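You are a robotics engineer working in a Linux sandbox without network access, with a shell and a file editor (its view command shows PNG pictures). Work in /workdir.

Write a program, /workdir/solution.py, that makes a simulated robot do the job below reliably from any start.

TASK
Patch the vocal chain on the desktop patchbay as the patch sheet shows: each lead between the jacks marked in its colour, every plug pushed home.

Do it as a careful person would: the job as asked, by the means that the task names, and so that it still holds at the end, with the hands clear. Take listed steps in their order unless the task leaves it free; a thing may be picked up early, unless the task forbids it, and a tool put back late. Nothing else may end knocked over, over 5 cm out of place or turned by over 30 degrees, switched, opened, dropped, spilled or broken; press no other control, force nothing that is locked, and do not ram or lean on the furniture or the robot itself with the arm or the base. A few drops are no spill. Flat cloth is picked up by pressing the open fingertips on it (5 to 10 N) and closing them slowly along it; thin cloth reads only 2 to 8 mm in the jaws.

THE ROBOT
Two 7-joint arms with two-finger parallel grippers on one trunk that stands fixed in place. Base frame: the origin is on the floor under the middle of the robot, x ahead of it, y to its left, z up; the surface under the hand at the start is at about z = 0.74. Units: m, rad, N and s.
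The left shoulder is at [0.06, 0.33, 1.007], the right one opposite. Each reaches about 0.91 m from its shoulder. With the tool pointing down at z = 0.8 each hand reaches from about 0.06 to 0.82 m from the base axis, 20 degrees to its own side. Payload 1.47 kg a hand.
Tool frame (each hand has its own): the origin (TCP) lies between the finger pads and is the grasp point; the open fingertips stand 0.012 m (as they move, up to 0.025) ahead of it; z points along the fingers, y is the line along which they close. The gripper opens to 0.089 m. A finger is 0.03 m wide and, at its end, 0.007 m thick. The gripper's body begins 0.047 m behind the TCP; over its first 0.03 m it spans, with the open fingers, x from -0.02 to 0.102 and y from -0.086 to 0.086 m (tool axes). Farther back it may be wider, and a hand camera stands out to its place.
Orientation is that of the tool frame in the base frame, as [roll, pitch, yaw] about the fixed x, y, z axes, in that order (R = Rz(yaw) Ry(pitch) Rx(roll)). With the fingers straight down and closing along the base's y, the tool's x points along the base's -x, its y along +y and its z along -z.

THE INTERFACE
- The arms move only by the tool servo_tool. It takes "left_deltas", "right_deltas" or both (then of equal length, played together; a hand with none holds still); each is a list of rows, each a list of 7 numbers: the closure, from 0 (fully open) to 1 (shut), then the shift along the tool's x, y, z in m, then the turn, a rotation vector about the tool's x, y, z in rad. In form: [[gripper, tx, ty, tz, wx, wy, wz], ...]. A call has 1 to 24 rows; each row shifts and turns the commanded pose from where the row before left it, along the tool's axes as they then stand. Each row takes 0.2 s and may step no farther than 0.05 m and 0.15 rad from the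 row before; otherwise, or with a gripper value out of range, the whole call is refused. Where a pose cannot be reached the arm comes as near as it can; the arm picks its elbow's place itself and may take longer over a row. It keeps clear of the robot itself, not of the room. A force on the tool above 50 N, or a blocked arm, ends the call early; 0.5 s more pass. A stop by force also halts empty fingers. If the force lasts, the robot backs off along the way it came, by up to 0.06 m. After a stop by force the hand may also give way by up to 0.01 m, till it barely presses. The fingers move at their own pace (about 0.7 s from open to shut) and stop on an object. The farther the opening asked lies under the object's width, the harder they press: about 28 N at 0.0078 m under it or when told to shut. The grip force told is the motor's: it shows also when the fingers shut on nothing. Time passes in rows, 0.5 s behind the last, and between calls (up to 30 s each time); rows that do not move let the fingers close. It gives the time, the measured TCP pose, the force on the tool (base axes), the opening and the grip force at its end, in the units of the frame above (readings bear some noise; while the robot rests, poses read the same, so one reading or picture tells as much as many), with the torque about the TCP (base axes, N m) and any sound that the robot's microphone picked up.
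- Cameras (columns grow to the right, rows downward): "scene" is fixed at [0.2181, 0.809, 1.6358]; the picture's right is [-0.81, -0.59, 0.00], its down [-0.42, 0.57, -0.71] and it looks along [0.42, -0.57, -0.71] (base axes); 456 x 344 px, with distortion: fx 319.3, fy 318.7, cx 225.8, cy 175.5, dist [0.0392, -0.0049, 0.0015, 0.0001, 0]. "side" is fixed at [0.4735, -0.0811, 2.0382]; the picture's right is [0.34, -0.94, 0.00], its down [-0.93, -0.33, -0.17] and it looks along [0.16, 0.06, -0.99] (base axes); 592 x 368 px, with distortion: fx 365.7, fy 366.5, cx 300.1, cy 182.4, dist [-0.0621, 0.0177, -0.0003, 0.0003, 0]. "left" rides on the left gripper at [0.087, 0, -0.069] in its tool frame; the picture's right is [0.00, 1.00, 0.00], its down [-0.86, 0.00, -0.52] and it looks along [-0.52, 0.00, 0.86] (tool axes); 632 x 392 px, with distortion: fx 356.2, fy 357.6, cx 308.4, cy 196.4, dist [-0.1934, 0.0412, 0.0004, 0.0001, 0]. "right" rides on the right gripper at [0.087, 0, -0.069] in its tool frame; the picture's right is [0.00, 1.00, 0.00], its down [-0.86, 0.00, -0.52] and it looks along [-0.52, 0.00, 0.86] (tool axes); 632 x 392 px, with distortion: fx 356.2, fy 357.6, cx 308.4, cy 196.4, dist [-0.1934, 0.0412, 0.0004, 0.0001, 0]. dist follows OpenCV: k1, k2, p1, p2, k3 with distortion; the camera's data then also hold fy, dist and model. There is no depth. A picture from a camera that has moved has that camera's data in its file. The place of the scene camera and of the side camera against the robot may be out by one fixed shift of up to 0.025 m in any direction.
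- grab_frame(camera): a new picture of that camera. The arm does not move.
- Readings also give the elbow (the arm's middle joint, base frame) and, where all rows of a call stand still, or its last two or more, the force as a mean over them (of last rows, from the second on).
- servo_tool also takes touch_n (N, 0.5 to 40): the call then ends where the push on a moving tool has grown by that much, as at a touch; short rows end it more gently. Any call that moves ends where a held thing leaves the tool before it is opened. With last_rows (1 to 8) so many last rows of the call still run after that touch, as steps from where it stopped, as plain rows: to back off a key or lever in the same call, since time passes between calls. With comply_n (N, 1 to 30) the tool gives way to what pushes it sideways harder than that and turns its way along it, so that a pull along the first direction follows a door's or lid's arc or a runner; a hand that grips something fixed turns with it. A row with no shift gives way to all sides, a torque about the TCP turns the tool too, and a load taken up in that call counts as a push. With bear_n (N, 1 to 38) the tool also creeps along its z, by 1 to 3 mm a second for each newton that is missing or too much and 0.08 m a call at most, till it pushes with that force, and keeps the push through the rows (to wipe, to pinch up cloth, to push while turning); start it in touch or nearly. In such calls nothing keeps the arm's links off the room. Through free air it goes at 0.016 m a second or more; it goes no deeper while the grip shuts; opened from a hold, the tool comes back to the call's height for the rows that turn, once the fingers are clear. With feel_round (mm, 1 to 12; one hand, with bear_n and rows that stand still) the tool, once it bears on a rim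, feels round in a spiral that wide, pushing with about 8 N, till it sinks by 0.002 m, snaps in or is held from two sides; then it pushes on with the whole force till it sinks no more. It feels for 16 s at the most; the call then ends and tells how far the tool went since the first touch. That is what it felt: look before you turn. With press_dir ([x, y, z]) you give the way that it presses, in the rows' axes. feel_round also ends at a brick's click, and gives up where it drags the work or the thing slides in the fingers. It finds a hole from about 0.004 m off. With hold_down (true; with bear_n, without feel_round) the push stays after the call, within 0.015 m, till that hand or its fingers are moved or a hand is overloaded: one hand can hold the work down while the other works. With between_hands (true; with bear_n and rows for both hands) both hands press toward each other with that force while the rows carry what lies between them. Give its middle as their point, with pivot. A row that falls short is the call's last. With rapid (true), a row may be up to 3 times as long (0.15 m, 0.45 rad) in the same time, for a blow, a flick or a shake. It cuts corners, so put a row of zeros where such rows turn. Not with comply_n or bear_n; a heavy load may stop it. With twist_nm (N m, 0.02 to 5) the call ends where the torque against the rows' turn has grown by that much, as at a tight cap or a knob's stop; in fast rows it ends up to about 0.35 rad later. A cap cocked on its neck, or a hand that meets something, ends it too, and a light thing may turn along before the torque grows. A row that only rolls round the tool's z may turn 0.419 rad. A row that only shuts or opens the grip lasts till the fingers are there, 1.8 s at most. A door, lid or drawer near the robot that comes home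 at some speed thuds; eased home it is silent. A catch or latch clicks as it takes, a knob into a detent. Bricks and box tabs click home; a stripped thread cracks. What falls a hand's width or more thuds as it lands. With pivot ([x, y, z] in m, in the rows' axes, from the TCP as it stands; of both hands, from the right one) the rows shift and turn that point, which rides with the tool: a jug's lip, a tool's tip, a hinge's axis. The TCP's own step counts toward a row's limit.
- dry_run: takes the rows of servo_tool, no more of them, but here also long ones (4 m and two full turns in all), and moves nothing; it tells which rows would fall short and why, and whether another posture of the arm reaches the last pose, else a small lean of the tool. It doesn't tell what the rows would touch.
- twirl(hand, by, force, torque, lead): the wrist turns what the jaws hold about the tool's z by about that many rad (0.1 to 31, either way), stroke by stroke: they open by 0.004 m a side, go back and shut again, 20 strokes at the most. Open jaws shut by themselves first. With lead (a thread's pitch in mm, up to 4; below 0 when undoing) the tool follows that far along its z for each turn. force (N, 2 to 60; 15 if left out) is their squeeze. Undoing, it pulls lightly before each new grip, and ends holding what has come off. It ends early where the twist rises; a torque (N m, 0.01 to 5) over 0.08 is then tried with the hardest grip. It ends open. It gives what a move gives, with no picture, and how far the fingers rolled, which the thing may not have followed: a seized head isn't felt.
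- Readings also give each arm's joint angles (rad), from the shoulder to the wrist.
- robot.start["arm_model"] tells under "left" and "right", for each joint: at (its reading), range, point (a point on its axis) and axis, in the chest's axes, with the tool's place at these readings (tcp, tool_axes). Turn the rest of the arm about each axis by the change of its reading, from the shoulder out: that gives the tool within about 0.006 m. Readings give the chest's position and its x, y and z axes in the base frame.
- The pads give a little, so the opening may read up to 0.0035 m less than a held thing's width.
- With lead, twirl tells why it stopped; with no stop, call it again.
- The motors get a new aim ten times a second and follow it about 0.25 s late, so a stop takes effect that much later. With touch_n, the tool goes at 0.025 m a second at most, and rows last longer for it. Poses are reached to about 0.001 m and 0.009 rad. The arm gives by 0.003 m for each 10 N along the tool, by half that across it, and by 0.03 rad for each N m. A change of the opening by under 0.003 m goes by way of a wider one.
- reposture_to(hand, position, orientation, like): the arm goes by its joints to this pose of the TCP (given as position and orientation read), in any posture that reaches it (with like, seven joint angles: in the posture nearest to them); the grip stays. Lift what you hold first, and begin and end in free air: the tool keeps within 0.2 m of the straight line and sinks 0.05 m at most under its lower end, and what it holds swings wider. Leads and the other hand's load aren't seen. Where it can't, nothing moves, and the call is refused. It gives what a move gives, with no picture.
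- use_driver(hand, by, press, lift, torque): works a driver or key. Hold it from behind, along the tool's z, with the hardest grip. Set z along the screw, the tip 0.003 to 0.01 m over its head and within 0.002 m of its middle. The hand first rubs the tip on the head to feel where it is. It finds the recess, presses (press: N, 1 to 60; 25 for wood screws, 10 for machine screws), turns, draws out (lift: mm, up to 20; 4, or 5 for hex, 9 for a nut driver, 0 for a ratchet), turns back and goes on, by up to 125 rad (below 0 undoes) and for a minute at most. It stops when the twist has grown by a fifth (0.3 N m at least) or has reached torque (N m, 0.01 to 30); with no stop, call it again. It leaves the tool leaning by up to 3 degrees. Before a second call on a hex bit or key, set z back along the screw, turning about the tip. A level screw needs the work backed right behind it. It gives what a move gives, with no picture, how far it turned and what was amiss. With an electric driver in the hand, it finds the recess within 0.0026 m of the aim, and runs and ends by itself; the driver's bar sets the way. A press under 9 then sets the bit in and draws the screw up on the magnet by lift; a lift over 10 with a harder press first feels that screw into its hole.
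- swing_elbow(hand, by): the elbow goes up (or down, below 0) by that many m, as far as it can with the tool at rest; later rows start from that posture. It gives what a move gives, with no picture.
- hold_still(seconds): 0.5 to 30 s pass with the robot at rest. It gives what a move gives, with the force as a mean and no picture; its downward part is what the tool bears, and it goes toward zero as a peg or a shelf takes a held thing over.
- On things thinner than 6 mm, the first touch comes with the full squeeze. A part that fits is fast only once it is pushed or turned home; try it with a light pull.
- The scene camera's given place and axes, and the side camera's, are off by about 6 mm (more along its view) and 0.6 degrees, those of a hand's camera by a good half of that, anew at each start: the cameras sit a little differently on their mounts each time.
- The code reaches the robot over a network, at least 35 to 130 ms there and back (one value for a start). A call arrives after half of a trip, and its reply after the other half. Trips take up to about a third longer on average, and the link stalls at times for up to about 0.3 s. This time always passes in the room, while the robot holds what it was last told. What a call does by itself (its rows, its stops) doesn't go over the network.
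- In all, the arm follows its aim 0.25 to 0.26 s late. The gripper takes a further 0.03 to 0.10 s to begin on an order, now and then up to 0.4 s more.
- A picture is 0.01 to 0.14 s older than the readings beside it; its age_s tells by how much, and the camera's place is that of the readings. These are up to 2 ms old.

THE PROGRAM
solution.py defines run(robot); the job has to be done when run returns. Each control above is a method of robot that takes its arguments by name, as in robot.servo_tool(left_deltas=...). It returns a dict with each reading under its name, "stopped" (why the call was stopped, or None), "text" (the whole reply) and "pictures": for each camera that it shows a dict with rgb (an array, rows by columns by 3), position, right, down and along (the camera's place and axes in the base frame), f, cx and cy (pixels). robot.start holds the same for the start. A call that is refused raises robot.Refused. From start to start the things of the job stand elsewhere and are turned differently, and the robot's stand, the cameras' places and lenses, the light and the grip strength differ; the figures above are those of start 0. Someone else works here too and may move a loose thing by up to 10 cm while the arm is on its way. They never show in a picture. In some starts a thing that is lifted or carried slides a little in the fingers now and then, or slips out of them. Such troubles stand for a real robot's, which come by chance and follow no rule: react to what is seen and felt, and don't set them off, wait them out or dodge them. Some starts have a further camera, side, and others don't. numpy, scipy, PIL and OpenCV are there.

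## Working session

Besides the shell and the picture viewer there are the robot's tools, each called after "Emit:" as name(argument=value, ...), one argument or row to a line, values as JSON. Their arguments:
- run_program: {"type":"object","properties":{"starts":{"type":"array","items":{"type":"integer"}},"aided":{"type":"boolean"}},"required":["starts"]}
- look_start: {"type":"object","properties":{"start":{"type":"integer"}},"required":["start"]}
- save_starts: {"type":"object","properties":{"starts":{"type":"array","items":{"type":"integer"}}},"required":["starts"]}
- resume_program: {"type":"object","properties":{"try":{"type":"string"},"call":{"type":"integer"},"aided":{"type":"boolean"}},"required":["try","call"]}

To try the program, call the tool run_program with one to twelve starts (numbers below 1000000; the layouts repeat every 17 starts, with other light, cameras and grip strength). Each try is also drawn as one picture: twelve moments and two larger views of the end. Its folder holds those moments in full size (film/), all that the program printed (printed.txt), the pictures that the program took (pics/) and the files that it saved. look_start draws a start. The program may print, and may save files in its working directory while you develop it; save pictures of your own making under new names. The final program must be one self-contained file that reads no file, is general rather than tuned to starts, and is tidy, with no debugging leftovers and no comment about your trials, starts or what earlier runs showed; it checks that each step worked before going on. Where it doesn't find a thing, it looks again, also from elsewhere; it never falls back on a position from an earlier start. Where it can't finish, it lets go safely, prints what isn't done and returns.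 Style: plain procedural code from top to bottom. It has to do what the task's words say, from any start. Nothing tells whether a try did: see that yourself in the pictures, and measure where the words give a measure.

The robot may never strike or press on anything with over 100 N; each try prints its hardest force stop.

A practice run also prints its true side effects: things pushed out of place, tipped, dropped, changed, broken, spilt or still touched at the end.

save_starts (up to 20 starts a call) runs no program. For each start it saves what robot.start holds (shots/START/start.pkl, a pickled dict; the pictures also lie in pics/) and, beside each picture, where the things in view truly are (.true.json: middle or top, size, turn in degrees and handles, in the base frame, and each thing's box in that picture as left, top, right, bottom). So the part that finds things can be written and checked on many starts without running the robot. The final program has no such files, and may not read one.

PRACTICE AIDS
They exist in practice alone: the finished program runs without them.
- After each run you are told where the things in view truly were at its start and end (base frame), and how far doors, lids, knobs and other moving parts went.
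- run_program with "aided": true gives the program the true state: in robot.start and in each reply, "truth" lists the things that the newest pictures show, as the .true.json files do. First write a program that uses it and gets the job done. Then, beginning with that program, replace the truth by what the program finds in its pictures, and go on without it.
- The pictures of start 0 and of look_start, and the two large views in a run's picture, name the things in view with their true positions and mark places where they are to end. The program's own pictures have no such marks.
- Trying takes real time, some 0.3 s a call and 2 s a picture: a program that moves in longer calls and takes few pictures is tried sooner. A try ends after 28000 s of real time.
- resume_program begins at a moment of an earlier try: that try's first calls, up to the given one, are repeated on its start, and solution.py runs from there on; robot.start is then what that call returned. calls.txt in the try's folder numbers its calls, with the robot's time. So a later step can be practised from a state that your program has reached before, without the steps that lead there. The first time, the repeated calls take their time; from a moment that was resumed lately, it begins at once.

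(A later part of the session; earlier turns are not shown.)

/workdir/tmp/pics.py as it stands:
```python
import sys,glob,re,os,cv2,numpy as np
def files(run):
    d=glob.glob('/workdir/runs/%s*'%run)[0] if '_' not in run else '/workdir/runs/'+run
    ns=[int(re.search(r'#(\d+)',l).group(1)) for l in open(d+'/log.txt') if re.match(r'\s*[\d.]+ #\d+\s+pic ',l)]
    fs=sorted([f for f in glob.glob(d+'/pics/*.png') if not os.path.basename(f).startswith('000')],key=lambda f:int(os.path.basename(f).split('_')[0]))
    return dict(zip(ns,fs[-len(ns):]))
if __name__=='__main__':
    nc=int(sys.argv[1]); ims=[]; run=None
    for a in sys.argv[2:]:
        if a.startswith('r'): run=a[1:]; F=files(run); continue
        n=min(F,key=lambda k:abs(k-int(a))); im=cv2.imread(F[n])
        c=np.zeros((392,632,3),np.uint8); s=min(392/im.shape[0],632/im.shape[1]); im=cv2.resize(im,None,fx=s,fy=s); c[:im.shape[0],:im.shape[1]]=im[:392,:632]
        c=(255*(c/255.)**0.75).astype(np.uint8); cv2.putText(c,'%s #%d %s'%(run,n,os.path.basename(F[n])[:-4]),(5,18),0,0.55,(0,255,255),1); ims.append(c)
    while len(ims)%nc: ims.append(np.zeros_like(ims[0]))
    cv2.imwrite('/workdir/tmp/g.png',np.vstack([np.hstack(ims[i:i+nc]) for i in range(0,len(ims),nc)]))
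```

Emit:
run_program(
  starts=[3,0,9,14],
  aided=true,
)

```text
start 3: the program ran to its end; ended at 879 s after 596 calls; force stops 0; side effects: none; picture: runs/013_start3/film.png
truly, at the start (base frame, m): green patch lead middle [0.713, 0.526, 0.747]; green patch plug middle [0.608, 0.593, 0.751], turned -113.0 degrees; green patch plug middle [0.592, 0.556, 0.751], turned -114.0 degrees; red patch lead middle [0.68, 0.45, 0.747]; red patch plug middle [0.575, 0.518, 0.751], turned -113.0 degrees; red patch plug middle [0.559, 0.48, 0.751], turned -114.0 degrees; purple patch lead middle [0.777, -0.477, 0.747]; purple patch plug middle [0.659, -0.438, 0.751], turned -99.0 degrees; purple patch plug middle [0.652, -0.478, 0.751], turned -99.0 degrees; yellow patch lead middle [0.764, -0.558, 0.747]; yellow patch plug middle [0.646, -0.519, 0.751], turned -99.0 degrees; yellow patch plug middle [0.64, -0.559, 0.751], turned -99.0 degrees; desktop patchbay middle [0.546, 0.002, 0.767], turned -101.0 degrees
truly, at the end (base frame, m): green patch lead middle [0.595, 0.001, 0.896]; green patch plug middle [0.589, 0.064, 0.8], turned -76.0 degrees; green patch plug middle [0.511, -0.015, 0.8], turned -109.0 degrees; red patch lead middle [0.561, 0.062, 0.839]; red patch plug middle [0.598, 0.109, 0.81], turned 87.0 degrees; red patch plug middle [0.52, 0.03, 0.8], turned -100.0 degrees; purple patch lead middle [0.57, -0.103, 0.876]; purple patch plug middle [0.493, -0.105, 0.8], turned -92.0 degrees; purple patch plug middle [0.571, -0.027, 0.802], turned -13.0 degrees; yellow patch lead middle [0.57, 0.019, 0.829]; yellow patch plug middle [0.528, 0.076, 0.8], turned -97.0 degrees; yellow patch plug middle [0.58, 0.019, 0.804],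 turned -9.0 degrees; grey lead tray middle [0.662, 0.502, 0.744], turned -113.0 degrees
purple ('input', 6) -0.8
the purple plug sits badly in the fingers
purple ('output', 4) -10.2
green ('input', 4) -1.1
the green plug sits badly in the fingers
green ('output', 2) -0.6
yellow ('input', 2) -0.7
yellow ('output', 3) -10.2
red ('input', 3) -0.1
the red plug sits badly in the fingers
red ('output', 1) -8.2

start 0: the program ran to its end; ended at 813 s after 549 calls; force stops 0; side effects: none; picture: runs/013_start0/film.png
truly, at the start (base frame, m): green patch lead middle [0.732, 0.588, 0.747]; green patch plug middle [0.615, 0.632, 0.751], turned -101.0 degrees; green patch plug middle [0.607, 0.592, 0.751], turned -101.0 degrees; red patch lead middle [0.716, 0.508, 0.747]; red patch plug middle [0.599, 0.552, 0.751], turned -101.0 degrees; red patch plug middle [0.591, 0.511, 0.751], turned -101.0 degrees; purple patch lead middle [0.754, -0.513, 0.747]; purple patch plug middle [0.656, -0.436, 0.751], turned -118.0 degrees; purple patch plug middle [0.637, -0.472, 0.751], turned -119.0 degrees; yellow patch lead middle [0.715, -0.585, 0.747]; yellow patch plug middle [0.617, -0.508, 0.751], turned -118.0 degrees; yellow patch plug middle [0.598, -0.544, 0.751], turned -119.0 degrees; desktop patchbay middle [0.545, 0.02, 0.767], turned -76.0 degrees
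truly, at the end (base frame, m): green patch lead middle [0.594, 0.04, 0.892]; green patch plug middle [0.558, 0.094, 0.8], turned -84.0 degrees; green patch plug middle [0.521, -0.01, 0.8], turned -84.0 degrees; red patch lead middle [0.57, 0.072, 0.852]; red patch plug middle [0.547, 0.139, 0.8], turned 129.0 degrees; red patch plug middle [0.509, 0.034, 0.8], turned -88.0 degrees; purple patch lead middle [0.609, -0.064, 0.883]; purple patch plug middle [0.543, -0.099, 0.8], turned -83.0 degrees; purple patch plug middle [0.581, 0.005, 0.8], turned -2.0 degrees; yellow patch lead middle [0.593, 0.09, 0.862]; yellow patch plug middle [0.498, 0.079, 0.8], turned -67.0 degrees; yellow patch plug middle [0.569, 0.049, 0.8], turned 4.0 degrees; grey lead tray middle [0.687, 0.555, 0.744], turned -101.0 degrees; beige lead tray middle [0.703, -0.531, 0.744], turned -119.0 degrees
purple ('input', 6) -0.9
the purple plug sits badly in the fingers
the left hand fell short of its aim
purple ('output', 4) -0.6
green ('input', 4) -0.9
green ('output', 2) -0.4
yellow ('input', 2) -0.9
yellow ('output', 3) -1.0
the fingers met something above the red plug
red ('input', 3) -0.4
red ('output', 1) -0.8

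start 9: the program ran to its end; ended at 1023 s after 681 calls; force stops 0; side effects: none; picture: runs/013_start9/film.png
truly, at the start (base frame, m): green patch lead middle [0.788, 0.57, 0.747]; green patch plug middle [0.669, 0.61, 0.751], turned -99.0 degrees; green patch plug middle [0.663, 0.57, 0.751], turned -99.0 degrees; red patch lead middle [0.774, 0.489, 0.747]; red patch plug middle [0.656, 0.529, 0.751], turned -99.0 degrees; red patch plug middle [0.649, 0.489, 0.751], turned -99.0 degrees; purple patch lead middle [0.797, -0.536, 0.747]; purple patch plug middle [0.681, -0.489, 0.751], turned -102.0 degrees; purple patch plug middle [0.673, -0.53, 0.751], turned -102.0 degrees; yellow patch lead middle [0.779, -0.616, 0.747]; yellow patch plug middle [0.664, -0.57, 0.751], turned -102.0 degrees; yellow patch plug middle [0.655, -0.61, 0.751], turned -102.0 degrees; desktop patchbay middle [0.641, -0.076, 0.767], turned -104.0 degrees
truly, at the end (base frame, m): green patch lead middle [0.677, -0.086, 0.811]; green patch plug middle [0.582, -0.109, 0.801], turned -114.0 degrees; green patch plug middle [0.605, -0.09, 0.8], turned -109.0 degrees; red patch lead middle [0.703, -0.033, 0.897]; red patch plug middle [0.699, 0.028, 0.8], turned -109.0 degrees; red patch plug middle [0.616, -0.046, 0.8], turned -100.0 degrees; purple patch lead middle [0.623, -0.225, 0.791]; purple patch plug middle [0.583, -0.18, 0.8], turned -96.0 degrees; purple patch plug middle [0.483, -0.252, 0.747], turned -86.0 degrees; yellow patch lead middle [0.704, 0.024, 0.839]; yellow patch plug middle [0.591, 0.044, 0.763], turned -85.0 degrees; yellow patch plug middle [0.677, -0.061, 0.8], turned -156.0 degrees
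purple ('input', 6) -0.7
no hand can get at the purple plug
no hand can get at the purple plug
no hand can get at the purple plug
the left hand fell short of its aim
the green plug did not find its jack
green ('input', 4) -0.4
the green plug is not where it was seen
no hand can get at the green plug
no hand can get at the green plug
yellow ('input', 2) -10.2
the left hand fell short of its aim
no hand can get at the yellow plug
no hand can get at the yellow plug
red ('input', 3) -0.6
the red plug sits badly in the fingers
the right hand fell short of its aim
no loose red plug was found

start 14: the program ran to its end; ended at 905 s after 636 calls; force stops 0; side effects: none; picture: runs/013_start14/film.png
truly, at the start (base frame, m): green patch lead middle [0.668, 0.571, 0.747]; green patch plug middle [0.545, 0.595, 0.751], turned -92.0 degrees; green patch plug middle [0.544, 0.554, 0.751], turned -92.0 degrees; red patch lead middle [0.665, 0.488, 0.747]; red patch plug middle [0.542, 0.513, 0.751], turned -92.0 degrees; red patch plug middle [0.541, 0.472, 0.751], turned -92.0 degrees; purple patch lead middle [0.765, -0.46, 0.747]; purple patch plug middle [0.641, -0.443, 0.751], turned -88.0 degrees; purple patch plug middle [0.643, -0.484, 0.751], turned -88.0 degrees; yellow patch lead middle [0.768, -0.542, 0.747]; yellow patch plug middle [0.644, -0.525, 0.751], turned -88.0 degrees; yellow patch plug middle [0.646, -0.566, 0.751], turned -88.0 degrees; desktop patchbay middle [0.575, -0.013, 0.767], turned -113.0 degrees
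truly, at the end (base frame, m): green patch lead middle [0.623, -0.023, 0.898]; green patch plug middle [0.63, 0.039, 0.8], turned -127.0 degrees; green patch plug middle [0.537, -0.022, 0.8], turned -99.0 degrees; red patch lead middle [0.604, 0.054, 0.832]; red patch plug middle [0.648, 0.081, 0.8], turned -178.0 degrees; red patch plug middle [0.555, 0.02, 0.8], turned -101.0 degrees; purple patch lead middle [0.527, -0.185, 0.786]; purple patch plug middle [0.502, -0.107, 0.8], turned -108.0 degrees; purple patch plug middle [0.397, -0.281, 0.747], turned -60.0 degrees; yellow patch lead middle [0.653, 0.016, 0.841]; yellow patch plug middle [0.573, 0.062, 0.8], turned -107.0 degrees; yellow patch plug middle [0.612, -0.004, 0.8], turned -65.0 degrees; grey lead tray middle [0.629, 0.531, 0.744], turned -92.0 degrees
purple ('input', 6) -0.5
the purple plug sits badly in the fingers
no hand can get at the purple plug
no hand can get at the purple plug
green ('input', 4) -0.8
green ('output', 2) -0.9
yellow ('input', 2) -0.9
the yellow plug sits badly in the fingers
the yellow plug sits badly in the fingers
yellow ('output', 3) -0.5
red ('input', 3) -0.7
the red plug sits badly in the fingers
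red ('output', 1) -0.7
```

```bash
cd /workdir; cat > tmp/L.sh <<'EOF'
#!/bin/bash
# L.sh run from to
awk -v a=$2 -v b=$3 '{n=substr($2,2)+0; if (n>=a && n<=b) print}' /workdir/runs/$1/log.txt | sed -e 's/the force on the tool changed by as much as was asked.*/TOUCH/' -e 's/ | d \[.*\] -[0-9]*\/0//' | cut -c1-${4:-210}
EOF
chmod +x tmp/L.sh; grep -h -E "> patch|! patch|< press_home" runs/013_start3/log.txt | cut -c1-150; echo; grep -h -E "> patch|! patch|< press_home" runs/013_start9/log.txt | cut -c1-150
```

```text
  65.4 #50  > patch (purple, (input, 6))
 162.7 #114    < press_home -0.0008073 cpu 0.0
 165.5 #116  > patch (purple, (output, 4))
 211.2 #152  ! patch RuntimeError('the purple plug sits badly in the fingers')
 218.1 #158  > patch (purple, (output, 4))
 272.9 #195    < press_home -0.01021 cpu 0.0
 275.6 #197  > patch (green, (input, 4))
 366.8 #253    < press_home -0.001107 cpu 0.0
 369.6 #255  > patch (green, (output, 2))
 414.1 #291  ! patch RuntimeError('the green plug sits badly in the fingers')
 424.5 #299  > patch (green, (output, 2))
 487.4 #339    < press_home -0.0006073 cpu 0.0
 490.3 #341  > patch (yellow, (input, 2))
 587.8 #399    < press_home -0.0007073 cpu 0.0
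 590.6 #401  > patch (yellow, (output, 3))
 653.1 #444    < press_home -0.01021 cpu 0.1
 655.9 #446  > patch (red, (input, 3))
 747.1 #501    < press_home -0.0001073 cpu 0.0
 749.9 #503  > patch (red, (output, 1))
 794.6 #538  ! patch RuntimeError('the red plug sits badly in the fingers')
 806.5 #546  > patch (red, (output, 1))
 872.6 #591    < press_home -0.008207 cpu 0.0

  63.2 #47  > patch (purple, (input, 6))
 164.3 #111    < press_home -0.0007025 cpu 0.0
 167.1 #113  > patch (purple, (output, 4))
 171.1 #117  ! patch RuntimeError('no hand can get at the purple plug')
 180.8 #123  > patch (purple, (output, 4))
 184.2 #126  ! patch RuntimeError('no hand can get at the purple plug')
 187.6 #129  > patch (purple, (output, 4))
 191.0 #132  ! patch RuntimeError('no hand can get at the purple plug')
 194.6 #135  > patch (green, (input, 4))
 296.5 #197    < press_home -0.0005025 cpu 0.0
 299.3 #198  ! patch RuntimeError('the left hand fell short of its aim')
 302.7 #202  > patch (green, (input, 4))
 369.4 #244  ! patch RuntimeError('the green plug did not find its jack')
 386.2 #253  > patch (green, (input, 4))
 444.8 #292    < press_home -0.0004025 cpu 0.0
 447.7 #294  > patch (green, (output, 2))
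 463.6 #304  ! patch RuntimeError('the green plug is not where it was seen')
 472.8 #311  > patch (green, (output, 2))
 487.0 #323  ! patch RuntimeError('no hand can get at the green plug')
 496.6 #329  > patch (green, (output, 2))
 499.7 #332  ! patch RuntimeError('no hand can get at the green plug')
 502.7 #335  > patch (yellow, (input, 2))
 623.3 #402    < press_home -0.0102 cpu 0.0
 626.1 #404  > patch (yellow, (output, 3))
 699.1 #458    < press_home -0.0005025 cpu 0.0
 701.9 #459  ! patch RuntimeError('the left hand fell short of its aim')
 705.5 #463  > patch (yellow, (output, 3))
 708.5 #466  ! patch RuntimeError('no hand can get at the yellow plug')
 711.4 #469  > patch (yellow, (output, 3))
 714.4 #472  ! patch RuntimeError('no hand can get at the yellow plug')
 717.4 #475  > patch (red, (input, 3))
 817.9 #535    < press_home -0.0006025 cpu 0.0
 820.8 #537  > patch (red, (output, 1))
 869.5 #575  ! patch RuntimeError('the red plug sits badly in the fingers')
 882.2 #583  > patch (red, (output, 1))
 945.8 #624    < press_home -0.0009025 cpu 0.0
 948.6 #625  ! patch RuntimeError('the right hand fell short of its aim')
 958.1 #632  > patch (red, (output, 1))
1013.2 #675  ! patch RuntimeError('no loose red plug was found')
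```

View /workdir/runs/013_start0/film.png

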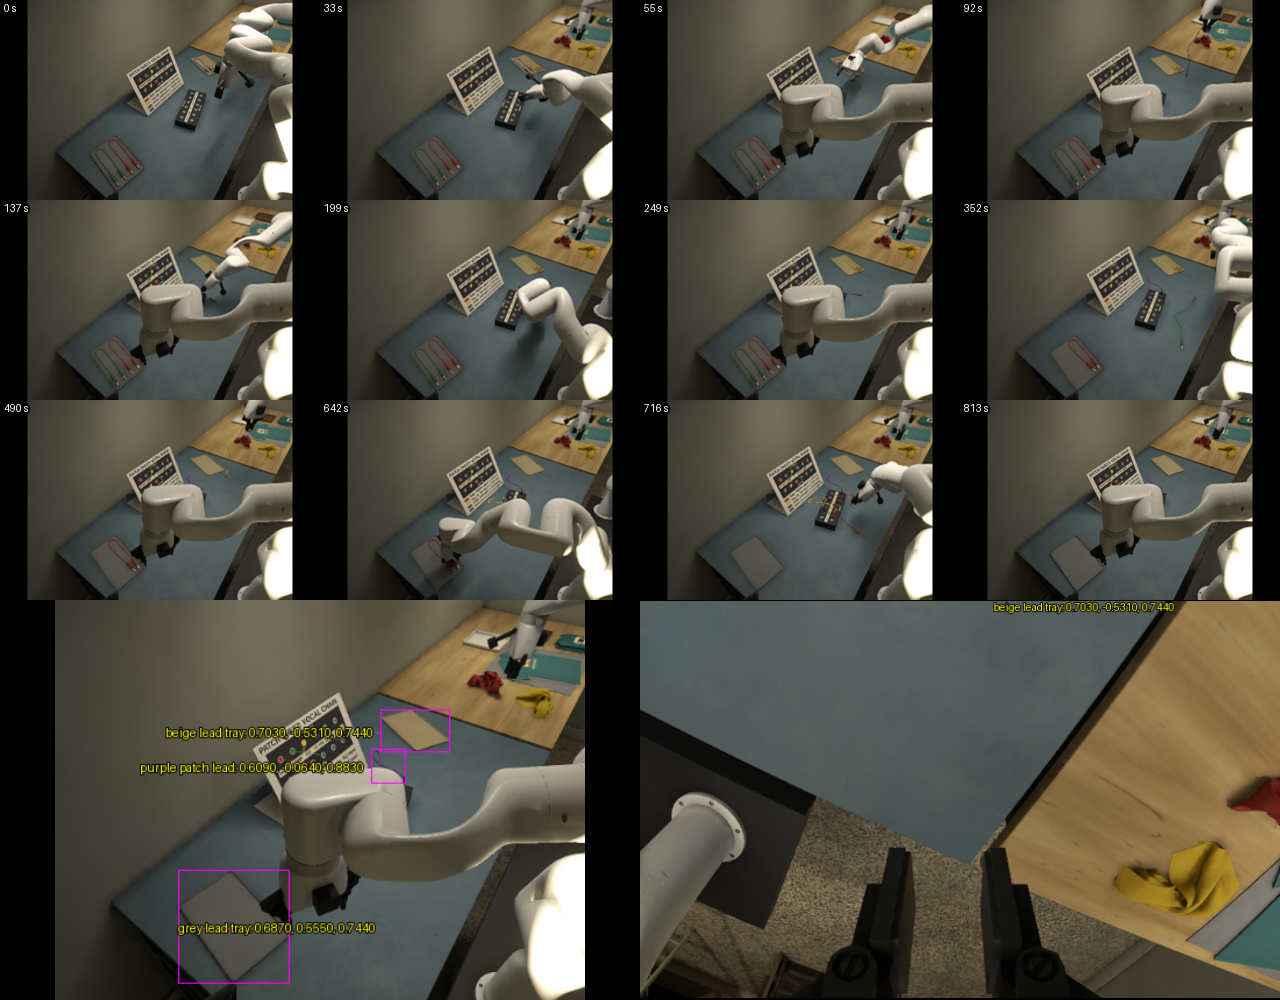

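```bash
cd /workdir; tmp/L.sh 013_start3 116 197 250; python tmp/pics.py 3 r013_start3 119 124 140 146 152 162 174 180 186 189 194 197
```

```text
 165.5 #116    pic right p [0.493 -0.105 0.8] -92/1 | p [0.402 -0.167 0.747] -90/90
 165.5 #116  > patch (purple, (output, 4))
 165.5 #116    > search_plugs (purple)
 166.3 #117      . servo r 1  [0.338 -0.0754 0.9699] [168 -24] F [0.5, 0.1, 0.4] w 0.0251 q [-1.4 0.6 2.5 2.5 -0.9 1.2 -1.4]  
 169.9 #118      . repos r 0  [0.306 -0.0836 1.012] [160 10] F [-0.3, 0.4, -1.1] w 0.0251 q [0.7 -0.4 -0 2.3 0.1 1.3 -2.1]  
 170.9 #119      . servo r 2  [0.3065 -0.0835 1.011] [160 10] F [-0.3, -0.5, -0.3] w 0.0889 q [0.7 -0.4 -0 2.3 0.1 1.3 -2.1]  
 171.9 #121      pic right p [0.493 -0.105 0.8] -92/1 | p [0.402 -0.167 0.747] -90/90
 171.9 #121      = bay_in_place () -> True
 171.9 #121      = loose_plugs (purple) -> (([0.4117 -0.1654 0.751], [-0.9609 0.0769 0.2659]))
 171.9 #121    < search_plugs (([0.4117 -0.1654 0.751], [-0.9609 0.0769 0.2659])) cpu 0.2
 171.9 #121    > plan_take (purple, [0.4117 -0.1654 0.751], [-0.9609 0.0769 0.2659])
 171.9 #121    < plan_take (left, ([0.34 -0.1854 0.747], -2.094)) cpu 0.3
 171.9 #121    > take (left, purple, [0.4117 -0.1654 0.751], [-0.9609 0.0769 0.2659], ([0.34 -0.1854 0.747], -2.094))
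 171.9 #121      > straddle (left, purple, [0.4117 -0.1654 0.751], [-0.9609 0.0769 0.2659], False)
 174.6 #122        . repos r 0  [0.4194 -0.551 1.08] [30 0] F [0.3, -1.3, 0.3] w 0.0889 q [-0.5 -0.2 -0 1.9 0 1.4 -1.1]  
 175.6 #123        . servo r 2  [0.4204 -0.5488 1.079] [30 0] F [0.8, 0.1, 0.1] w 0.0889 q [-0.5 -0.2 -0 1.9 -0 1.4 -1.1]  
 178.7 #124        . repos l 0  [0.4126 -0.1644 0.9695] [-185 -0] F [0.1, -0.9, 0.3] w 0.0888 q [0.9 0.5 0 1.4 -0 1.3 -2.3]  
 180.0 #125        . servo l 4  [0.4123 -0.1659 0.8727] [-184 0] F [-0.9, 0.0, 0.0] w 0.0245 q [0.9 0.6 0.1 1.6 -0 1 -2.2]  
 180.0 #126        pic left p [0.493 -0.105 0.8] -92/1 | p [0.402 -0.167 0.747] -90/90
 180.0 #126        = loose_plugs (purple) -> (([0.41 -0.1667 0.7483], [-0.9987 -0.0105 -0.0504]))
 182.1 #127        . servo l 2  [0.4084 -0.1666 0.817] [-180 -0] F [-0.5, 0.0, 1.4] w 0.0245 q [0.9 0.6 0.1 1.6 -0 0.9 -2.2]  
 182.1 #128        pic left p [0.493 -0.105 0.8] -92/1 | p [0.402 -0.167 0.747] -90/90
 182.1 #128        = loose_plugs (purple) -> (([0.4107 -0.1669 0.7474], [-0.9999 -0.0059 -0.0114]))
 183.2 #129        . servo l 2  [0.4109 -0.1675 0.783] [-180 -0] F [0.4, 0.3, -0.6] w 0.0245 q [0.9 0.7 0 1.6 -0 0.8 -2.2]  
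 185.4 #130        . servo l 8 {'touch_n': 4} [0.4107 -0.1673 0.767] [-180 -0] F [0.0, 0.3, 0.0] w 0.0245 q [0.9 0.7 0 1.6 -0 0.8 -2.2]  
 185.4 #130      < straddle ([0.4107 -0.1669 0.7474], [-0.9999 -0.0059 -0.0114]) cpu 0.3
 186.4 #131      . servo l 1  [0.4103 -0.1668 0.7669] [-180 -0] F [0.7, 0.2, 0.3] w 0.0133 q [0.9 0.7 0 1.6 -0 0.8 -2.2]  
 189.4 #132      . servo l 12  [0.3401 -0.1857 0.7802] [-120 0] F [-0.6, -0.1, 0.7] w 0.0133 q [1.2 0.6 -0.2 1.7 0.1 0.8 -1.1]  
 191.6 #133      . servo l 7 {'touch_n': 4} [0.3406 -0.1861 0.7668] [-120 -0] F [1.1, 0.4, 0.8] w 0.0133 q [1.2 0.7 -0.2 1.7 0.1 0.8 -1.1] stopped in row 7 (left hand): TOUCH
 192.5 #134      . servo l 1  [0.3409 -0.1857 0.7669] [-120 0] F [0.4, 0.2, 1.1] w 0.0133 q [1.2 0.7 -0.1 1.7 0.1 0.8 -1.1]  
 193.8 #135      . servo l 1  [0.3407 -0.1856 0.7677] [-120 0] F [0.3, -0.3, -0.3] w 0.0148 q [1.2 0.7 -0.1 1.7 0.1 0.8 -1.1]  
 196.9 #136      . servo l 10  [0.3472 -0.1714 0.7659] [-120 60] F [0.0, 0.3, 0.2] w 0.0168 q [0.3 0.8 0.6 1.9 1.2 0.7 -2.4]  
 197.9 #137      . servo l 1  [0.3475 -0.1716 0.7663] [-120 60] F [-0.4, -0.2, 0.0] w 0.014 q [0.3 0.8 0.6 1.9 1.2 0.7 -2.4]  
 197.9 #138      pic left p [0.493 -0.105 0.8] -92/1 | p [0.331 -0.199 0.747] -32/90 intool [-0.0004 0.0004 0.0377]
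 197.9 #138      = plug_between_fingers (purple) -> ([-0.0051 0.0002 0.0286], [0.4786 0.0341 0.8773])
 199.3 #139      . servo l 1  [0.3482 -0.1719 0.7667] [-120 60] F [-0.1, 0.0, 2.2] w 0.017 q [0.3 0.8 0.6 1.9 1.2 0.7 -2.4]  
 200.1 #140      . servo l 1  [0.3455 -0.1757 0.7658] [-120 60] F [-0.1, -0.2, 1.8] w 0.016 q [0.3 0.8 0.6 1.9 1.2 0.7 -2.4]  
 201.3 #141      . servo l 1  [0.3453 -0.1755 0.7656] [-120 60] F [-0.4, 0.3, -0.3] w 0.0141 q [0.3 0.8 0.6 1.9 1.2 0.7 -2.4]  
 201.3 #142      pic left p [0.493 -0.105 0.8] -92/1 | p [0.328 -0.204 0.747] -32/90 intool [0.001 0.0004 0.0384]
 201.3 #142      = plug_between_fingers (purple) -> ([-0.0035 0.0002 0.0297], [0.4825 0.0382 0.875])
 202.8 #143      . servo l 1  [0.3453 -0.1755 0.7658] [-120 60] F [0.2, 0.1, -0.4] w 0.016 q [0.3 0.8 0.6 1.9 1.2 0.7 -2.4]  
 203.8 #144      . servo l 2  [0.3424 -0.1814 0.7663] [-120 60] F [-0.5, -0.1, -0.3] w 0.0157 q [0.3 0.8 0.6 1.9 1.2 0.7 -2.4]  
 204.8 #145      . servo l 1  [0.3423 -0.1815 0.7662] [-120 60] F [-0.1, 0.7, -0.4] w 0.0142 q [0.3 0.8 0.6 1.9 1.2 0.7 -2.4]  
 204.8 #146      pic left p [0.493 -0.105 0.8] -92/1 | p [0.323 -0.211 0.747] -34/90 intool [0.0015 0.0017 0.0403]
 204.8 #146      = plug_between_fingers (purple) -> ([-0.0032 0.0005 0.0314], [0.4852 0.0741 0.8713])
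 206.3 #147      . servo l 1  [0.3423 -0.1816 0.7664] [-120 60] F [0.2, -0.4, 0.1] w 0.0162 q [0.3 0.8 0.6 1.9 1.2 0.7 -2.4]  
 207.2 #148      . servo l 2  [0.3382 -0.188 0.7667] [-120 60] F [-0.2, 0.8, -0.5] w 0.0159 q [0.3 0.8 0.6 1.9 1.2 0.7 -2.4]  
 208.7 #149      . servo l 1  [0.338 -0.1881 0.7669] [-120 60] F [-0.6, 0.2, 0.0] w 0.0145 q [0.3 0.8 0.6 1.9 1.2 0.7 -2.4]  
 208.7 #150      pic left p [0.493 -0.105 0.8] -92/0 | p [0.317 -0.218 0.747] -38/90 intool [0.0014 0.0029 0.0415]
 208.7 #150      = plug_between_fingers (purple) -> ([-0.0033 0.0013 0.0327], [0.4773 0.1348 0.8683])
 210.2 #151      . servo l 1  [0.3381 -0.1881 0.767] [-120 60] F [0.7, 0.1, 0.5] w 0.0164 q [0.3 0.8 0.6 1.9 1.2 0.7 -2.4]  
 211.2 #152      . servo l 2  [0.3335 -0.1955 0.7669] [-120 60] F [0.3, 0.2, -0.2] w 0.0164 q [0.3 0.8 0.6 1.9 1.2 0.7 -2.4]  
 211.2 #152    ! take RuntimeError('the purple plug sits badly in the fingers')
 211.2 #152  ! patch RuntimeError('the purple plug sits badly in the fingers')
 211.2 #152  > let_go ()
 212.2 #153    . servo l 1  [0.3332 -0.1955 0.7668] [-120 60] F [1.3, -0.4, 0.0] w 0.0249 q [0.3 0.8 0.6 1.9 1.2 0.7 -2.4]  
 213.9 #154    . servo l 6  [0.3323 -0.1962 0.9701] [-120 60] F [-0.2, 0.8, -0.5] w 0.0249 q [0.2 0.3 0.7 2 1.1 0.9 -2]  
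 213.9 #154  > find_bay ()
 216.0 #155    . repos l 0  [0.4288 0.0003 1.039] [-180 -5] F [0.2, 0.2, -0.2] w 0.0249 q [0.6 -0 0.2 1.9 -0.1 1.2 -2.4]  
 217.0 #156    . servo l 2  [0.4293 -0.0004 1.039] [-180 -5] F [-0.3, -0.7, -0.2] w 0.0888 q [0.6 0 0.2 1.8 -0.1 1.2 -2.4]  
 218.1 #158    pic left p [0.493 -0.105 0.8] -92/0 | p [0.37 -0.198 0.747] -81/90
 218.1 #158  > patch (purple, (output, 4))
 218.1 #158    > search_plugs (purple)
 220.6 #159      . servo l 8  [0.2799 -0.2071 1.012] [-160 10] F [0.0, 0.7, 0.7] w 0.0888 q [0.8 0.4 0.3 1.4 0.1 1.4 -1.6]  
 221.7 #161      pic left p [0.493 -0.105 0.8] -92/0 | p [0.37 -0.198 0.747] -81/90
 221.7 #161      = bay_in_place () -> True
 221.7 #161      = loose_plugs (purple) -> (([0.3794 -0.1967 0.7509], [-0.9515 -0.1596 0.263]))
 221.7 #161    < search_plugs (([0.3794 -0.1967 0.7509], [-0.9515 -0.1596 0.263])) cpu 0.2
 221.7 #161    > plan_take (purple, [0.3794 -0.1967 0.7509], [-0.9515 -0.1596 0.263])
 221.7 #161    < plan_take (left, ([0.36 -0.2567 0.747], -1.833)) cpu 0.1
 221.7 #161    > take (left, purple, [0.3794 -0.1967 0.7509], [-0.9515 -0.1596 0.263], ([0.36 -0.2567 0.747], -1.833))
 221.7 #161      > straddle (left, purple, [0.3794 -0.1967 0.7509], [-0.9515 -0.1596 0.263], False)
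 223.8 #162        . servo l 6  [0.3797 -0.1963 0.8707] [-171 -0] F [0.3, 0.4, 0.6] w 0.0247 q [0.8 0.6 0.3 1.5 -0.2 1.1 -1.8]  
 223.8 #163        pic left p [0.493 -0.105 0.8] -92/0 | p [0.37 -0.198 0.747] -81/90
 223.8 #163        = loose_plugs (purple) -> (([0.3782 -0.1965 0.7471], [-0.9862 -0.1652 -0.011]))
 225.1 #164        . servo l 2  [0.3772 -0.1968 0.8178] [-171 0] F [0.4, 0.5, -0.4] w 0.0247 q [0.8 0.7 0.2 1.6 -0.2 0.9 -1.8]  
 225.1 #165        pic left p [0.493 -0.105 0.8] -92/0 | p [0.37 -0.198 0.747] -81/90
 225.1 #165        = loose_plugs (purple) -> (([0.379 -0.1971 0.747], [-0.9865 -0.1639 -0.0019]))
 226.2 #166        . servo l 2  [0.3794 -0.1976 0.7821] [-171 0] F [1.3, 0.0, 0.9] w 0.0247 q [0.8 0.7 0.2 1.6 -0.2 0.9 -1.8]  
 227.0 #167        . servo l 1  [0.3796 -0.196 0.7823] [-171 0] F [0.3, 1.0, 0.0] w 0.0247 q [0.8 0.7 0.2 1.6 -0.2 0.9 -1.8]  
 227.8 #168        . servo l 1  [0.3783 -0.198 0.7831] [-171 0] F [-0.1, -1.1, 1.1] w 0.0247 q [0.8 0.7 0.2 1.6 -0.2 0.9 -1.8]  
 230.2 #169        . servo l 9 {'touch_n': 4} [0.3794 -0.1965 0.7665] [-171 0] F [-0.4, -0.7, -0.3] w 0.0247 q [0.8 0.8 0.2 1.6 -0.2 0.8 -1.8]  
 230.2 #169      < straddle ([0.379 -0.1971 0.747], [-0.9865 -0.1639 -0.0019]) cpu 0.3
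 231.2 #170      . servo l 1  [0.3796 -0.1966 0.7667] [-171 0] F [0.0, -0.8, -0.2] w 0.0135 q [0.8 0.8 0.2 1.6 -0.2 0.8 -1.8]  
 234.4 #171      . servo l 13  [0.3598 -0.2559 0.7782] [-105 -0] F [-0.3, 0.3, -0.3] w 0.0135 q [1.1 0.9 0 1.3 -0 1 -0.7]  
 236.4 #172      . servo l 6 {'touch_n': 4} [0.3598 -0.2576 0.767] [-105 -0] F [-0.2, 0.2, 0.5] w 0.0135 q [1.1 0.9 0 1.3 -0 1 -0.7] stopped in row 6 (left hand): TOUCH
 237.2 #173      . servo l 1  [0.3598 -0.2574 0.767] [-105 0] F [-0.1, 0.3, 0.6] w 0.0135 q [1.1 0.9 0 1.3 -0 0.9 -0.7]  
 238.5 #174      . servo l 1  [0.3605 -0.2578 0.7677] [-105 0] F [0.1, 0.3, -0.3] w 0.0143 q [1.1 0.9 0 1.3 -0 0.9 -0.7]  
 241.2 #175      . servo l 10  [0.3637 -0.2413 0.7664] [-105 60] F [-0.5, 0.2, -0.1] w 0.015 q [-0 1.3 1.1 1.9 0.4 -0 -1.8]  
 242.4 #176      . servo l 1  [0.3638 -0.2417 0.7665] [-105 60] F [0.1, 0.4, 3.0] w 0.0143 q [-0 1.3 1.1 1.9 0.4 -0 -1.8]  
 242.4 #177      pic left p [0.493 -0.105 0.8] -92/0 | p [0.356 -0.268 0.747] -17/90 intool [-0.0026 0.0007 0.0338]
 242.4 #177      = plug_between_fingers (purple) -> ([-0.007 -0 0.0252], [0.4836 0.0262 0.8748])
 242.4 #177    < take ([-0.007 -0 0.0252], [0.4836 0.0262 0.8748]) cpu 0.4
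 242.4 #177    > insert (left, purple, (output, 4), ([-0.007 -0 0.0252], [0.4836 0.0262 0.8748]))
 242.4 #177      = jack_yaw (left, (output, 4), ([-0.007 -0 0.0252], [0.4836 0.0262 0.8748])) -> -3.157
 247.4 #178      . servo l 21  [0.4101 -0.0255 0.9184] [-181 -29] F [0.3, -0.6, -0.5] w 0.0143 q [0.2 -0 0.6 2.3 -0.7 0.6 -1.7]  
 247.4 #179      pic left p [0.493 -0.105 0.8] -92/0 | p [0.429 -0.026 0.89] -13/2 intool [-0.003 -0.0002 0.0343]
 247.4 #179      = bay_in_place () -> True
 247.4 #179      = plug_between_fingers (purple) -> ([-0.0078 0.0001 0.0253], [0.5322 0.0177 0.8464])
 250.5 #180      . servo l 11  [0.5522 -0.0276 0.8731] [-181 -29] F [0.1, -0.2, -0.1] w 0.0143 q [0.2 0.4 0.5 2 -1 0.6 -1.8]  
 250.5 #181      pic left p [0.493 -0.105 0.8] -92/0 | p [0.571 -0.028 0.845] -13/2 intool [-0.003 0 0.0341]
 250.5 #181      = bay_in_place () -> True
 250.5 #181      = plug_between_fingers (purple) -> ([-0.0081 0 0.0261], [0.5082 0.0166 0.861])
 251.5 #182      . servo l 1  [0.5523 -0.0279 0.8628] [-181 -29] F [1.0, 0.1, -0.4] w 0.0143 q [0.3 0.4 0.5 2 -1 0.6 -1.7]  
 252.3 #183      . servo l 1  [0.5535 -0.0266 0.861] [-181 -29] F [-0.1, -0.3, 0.3] w 0.0143 q [0.3 0.4 0.5 2 -1 0.6 -1.7]  
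 253.0 #184      . servo l 1  [0.5534 -0.0278 0.8615] [-181 -29] F [0.6, 0.2, -1.0] w 0.0143 q [0.3 0.4 0.5 1.9 -1 0.6 -1.7]  
 256.4 #185      . servo l 13 {'touch_n': 5} [0.5529 -0.0273 0.8502] [-181 -29] F [1.3, 0.3, -0.5] w 0.0143 q [0.3 0.5 0.5 2 -1 0.6 -1.7]  
 259.1 #186      . servo l 11 {'touch_n': 25} [0.5527 -0.0272 0.838] [-181 -30] F [-3.8, 4.4, 14.3] w 0.0143 q [0.3 0.5 0.4 2 -1.1 0.6 -1.6]  
 261.0 #187      . servo l 1  [0.5523 -0.027 0.8378] [-181 -30] F [-1.0, -0.2, 0.1] w 0.0247 q [0.3 0.5 0.4 2 -1.1 0.6 -1.6]  
 261.0 #188      pic left p [0.493 -0.105 0.8] -92/0 | p [0.572 -0.027 0.81] -12/1 intool [-0.0033 0.0002 0.0342]
 261.0 #188    < insert 0.04199 cpu 0.5
 261.0 #188    > press_home (left, (output, 4), 0.04199)
 262.8 #189      . servo l 6  [0.5642 -0.0265 0.8583] [-181 -9] F [-0.8, 0.3, 0.1] w 0.0247 q [0.1 0.6 0.6 1.7 -0.6 0.9 -2.2]  
 263.6 #190      . servo l 1  [0.5644 -0.0263 0.8669] [-181 -10] F [0.6, 0.4, 0.2] w 0.0247 q [0.1 0.6 0.6 1.7 -0.6 0.9 -2.2]  
 264.6 #191      . servo l 1  [0.5646 -0.0265 0.8672] [-181 -10] F [-0.2, 0.6, 0.5] w 0.0096 q [0.1 0.6 0.6 1.7 -0.6 0.9 -2.2]  
 269.9 #192      . servo l 24 {'touch_n': 28} [0.565 -0.0271 0.8503] [-181 -10] F [-2.1, 1.7, 9.6] w 0.0139 q [0.1 0.6 0.6 1.7 -0.6 0.9 -2.1]  
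 271.4 #193      . servo l 4 {'touch_n': 28} [0.5646 -0.0266 0.8396] [-180 -10] F [0.8, 1.4, 7.8] w 0.0137 q [0.1 0.6 0.6 1.7 -0.6 0.8 -2.1]  
 271.4 #194      pic left p [0.493 -0.105 0.8] -92/0 | p [0.572 -0.027 0.802] -12/0 intool [-0.0003 -0.0003 0.0385]
 272.9 #195      . servo l 1  [0.5643 -0.0265 0.8393] [-180 -10] F [-0.5, 0.0, -0.2] w 0.0248 q [0.1 0.6 0.6 1.7 -0.6 0.8 -2.1]  
 272.9 #195    < press_home -0.01021 cpu 0.0
 275.6 #196    . servo l 11  [0.4144 -0.0247 0.9442] [-180 -24] F [0.7, -0.1, 0.6] w 0.0248 q [0.2 -0 0.7 2.2 -0.5 0.7 -1.9]  
 275.6 #197    pic left p [0.493 -0.105 0.8] -92/0 | p [0.571 -0.027 0.802] -12/0
 275.6 #197  > patch (green, (input, 4))
 275.6 #197    > search_plugs (green)
```

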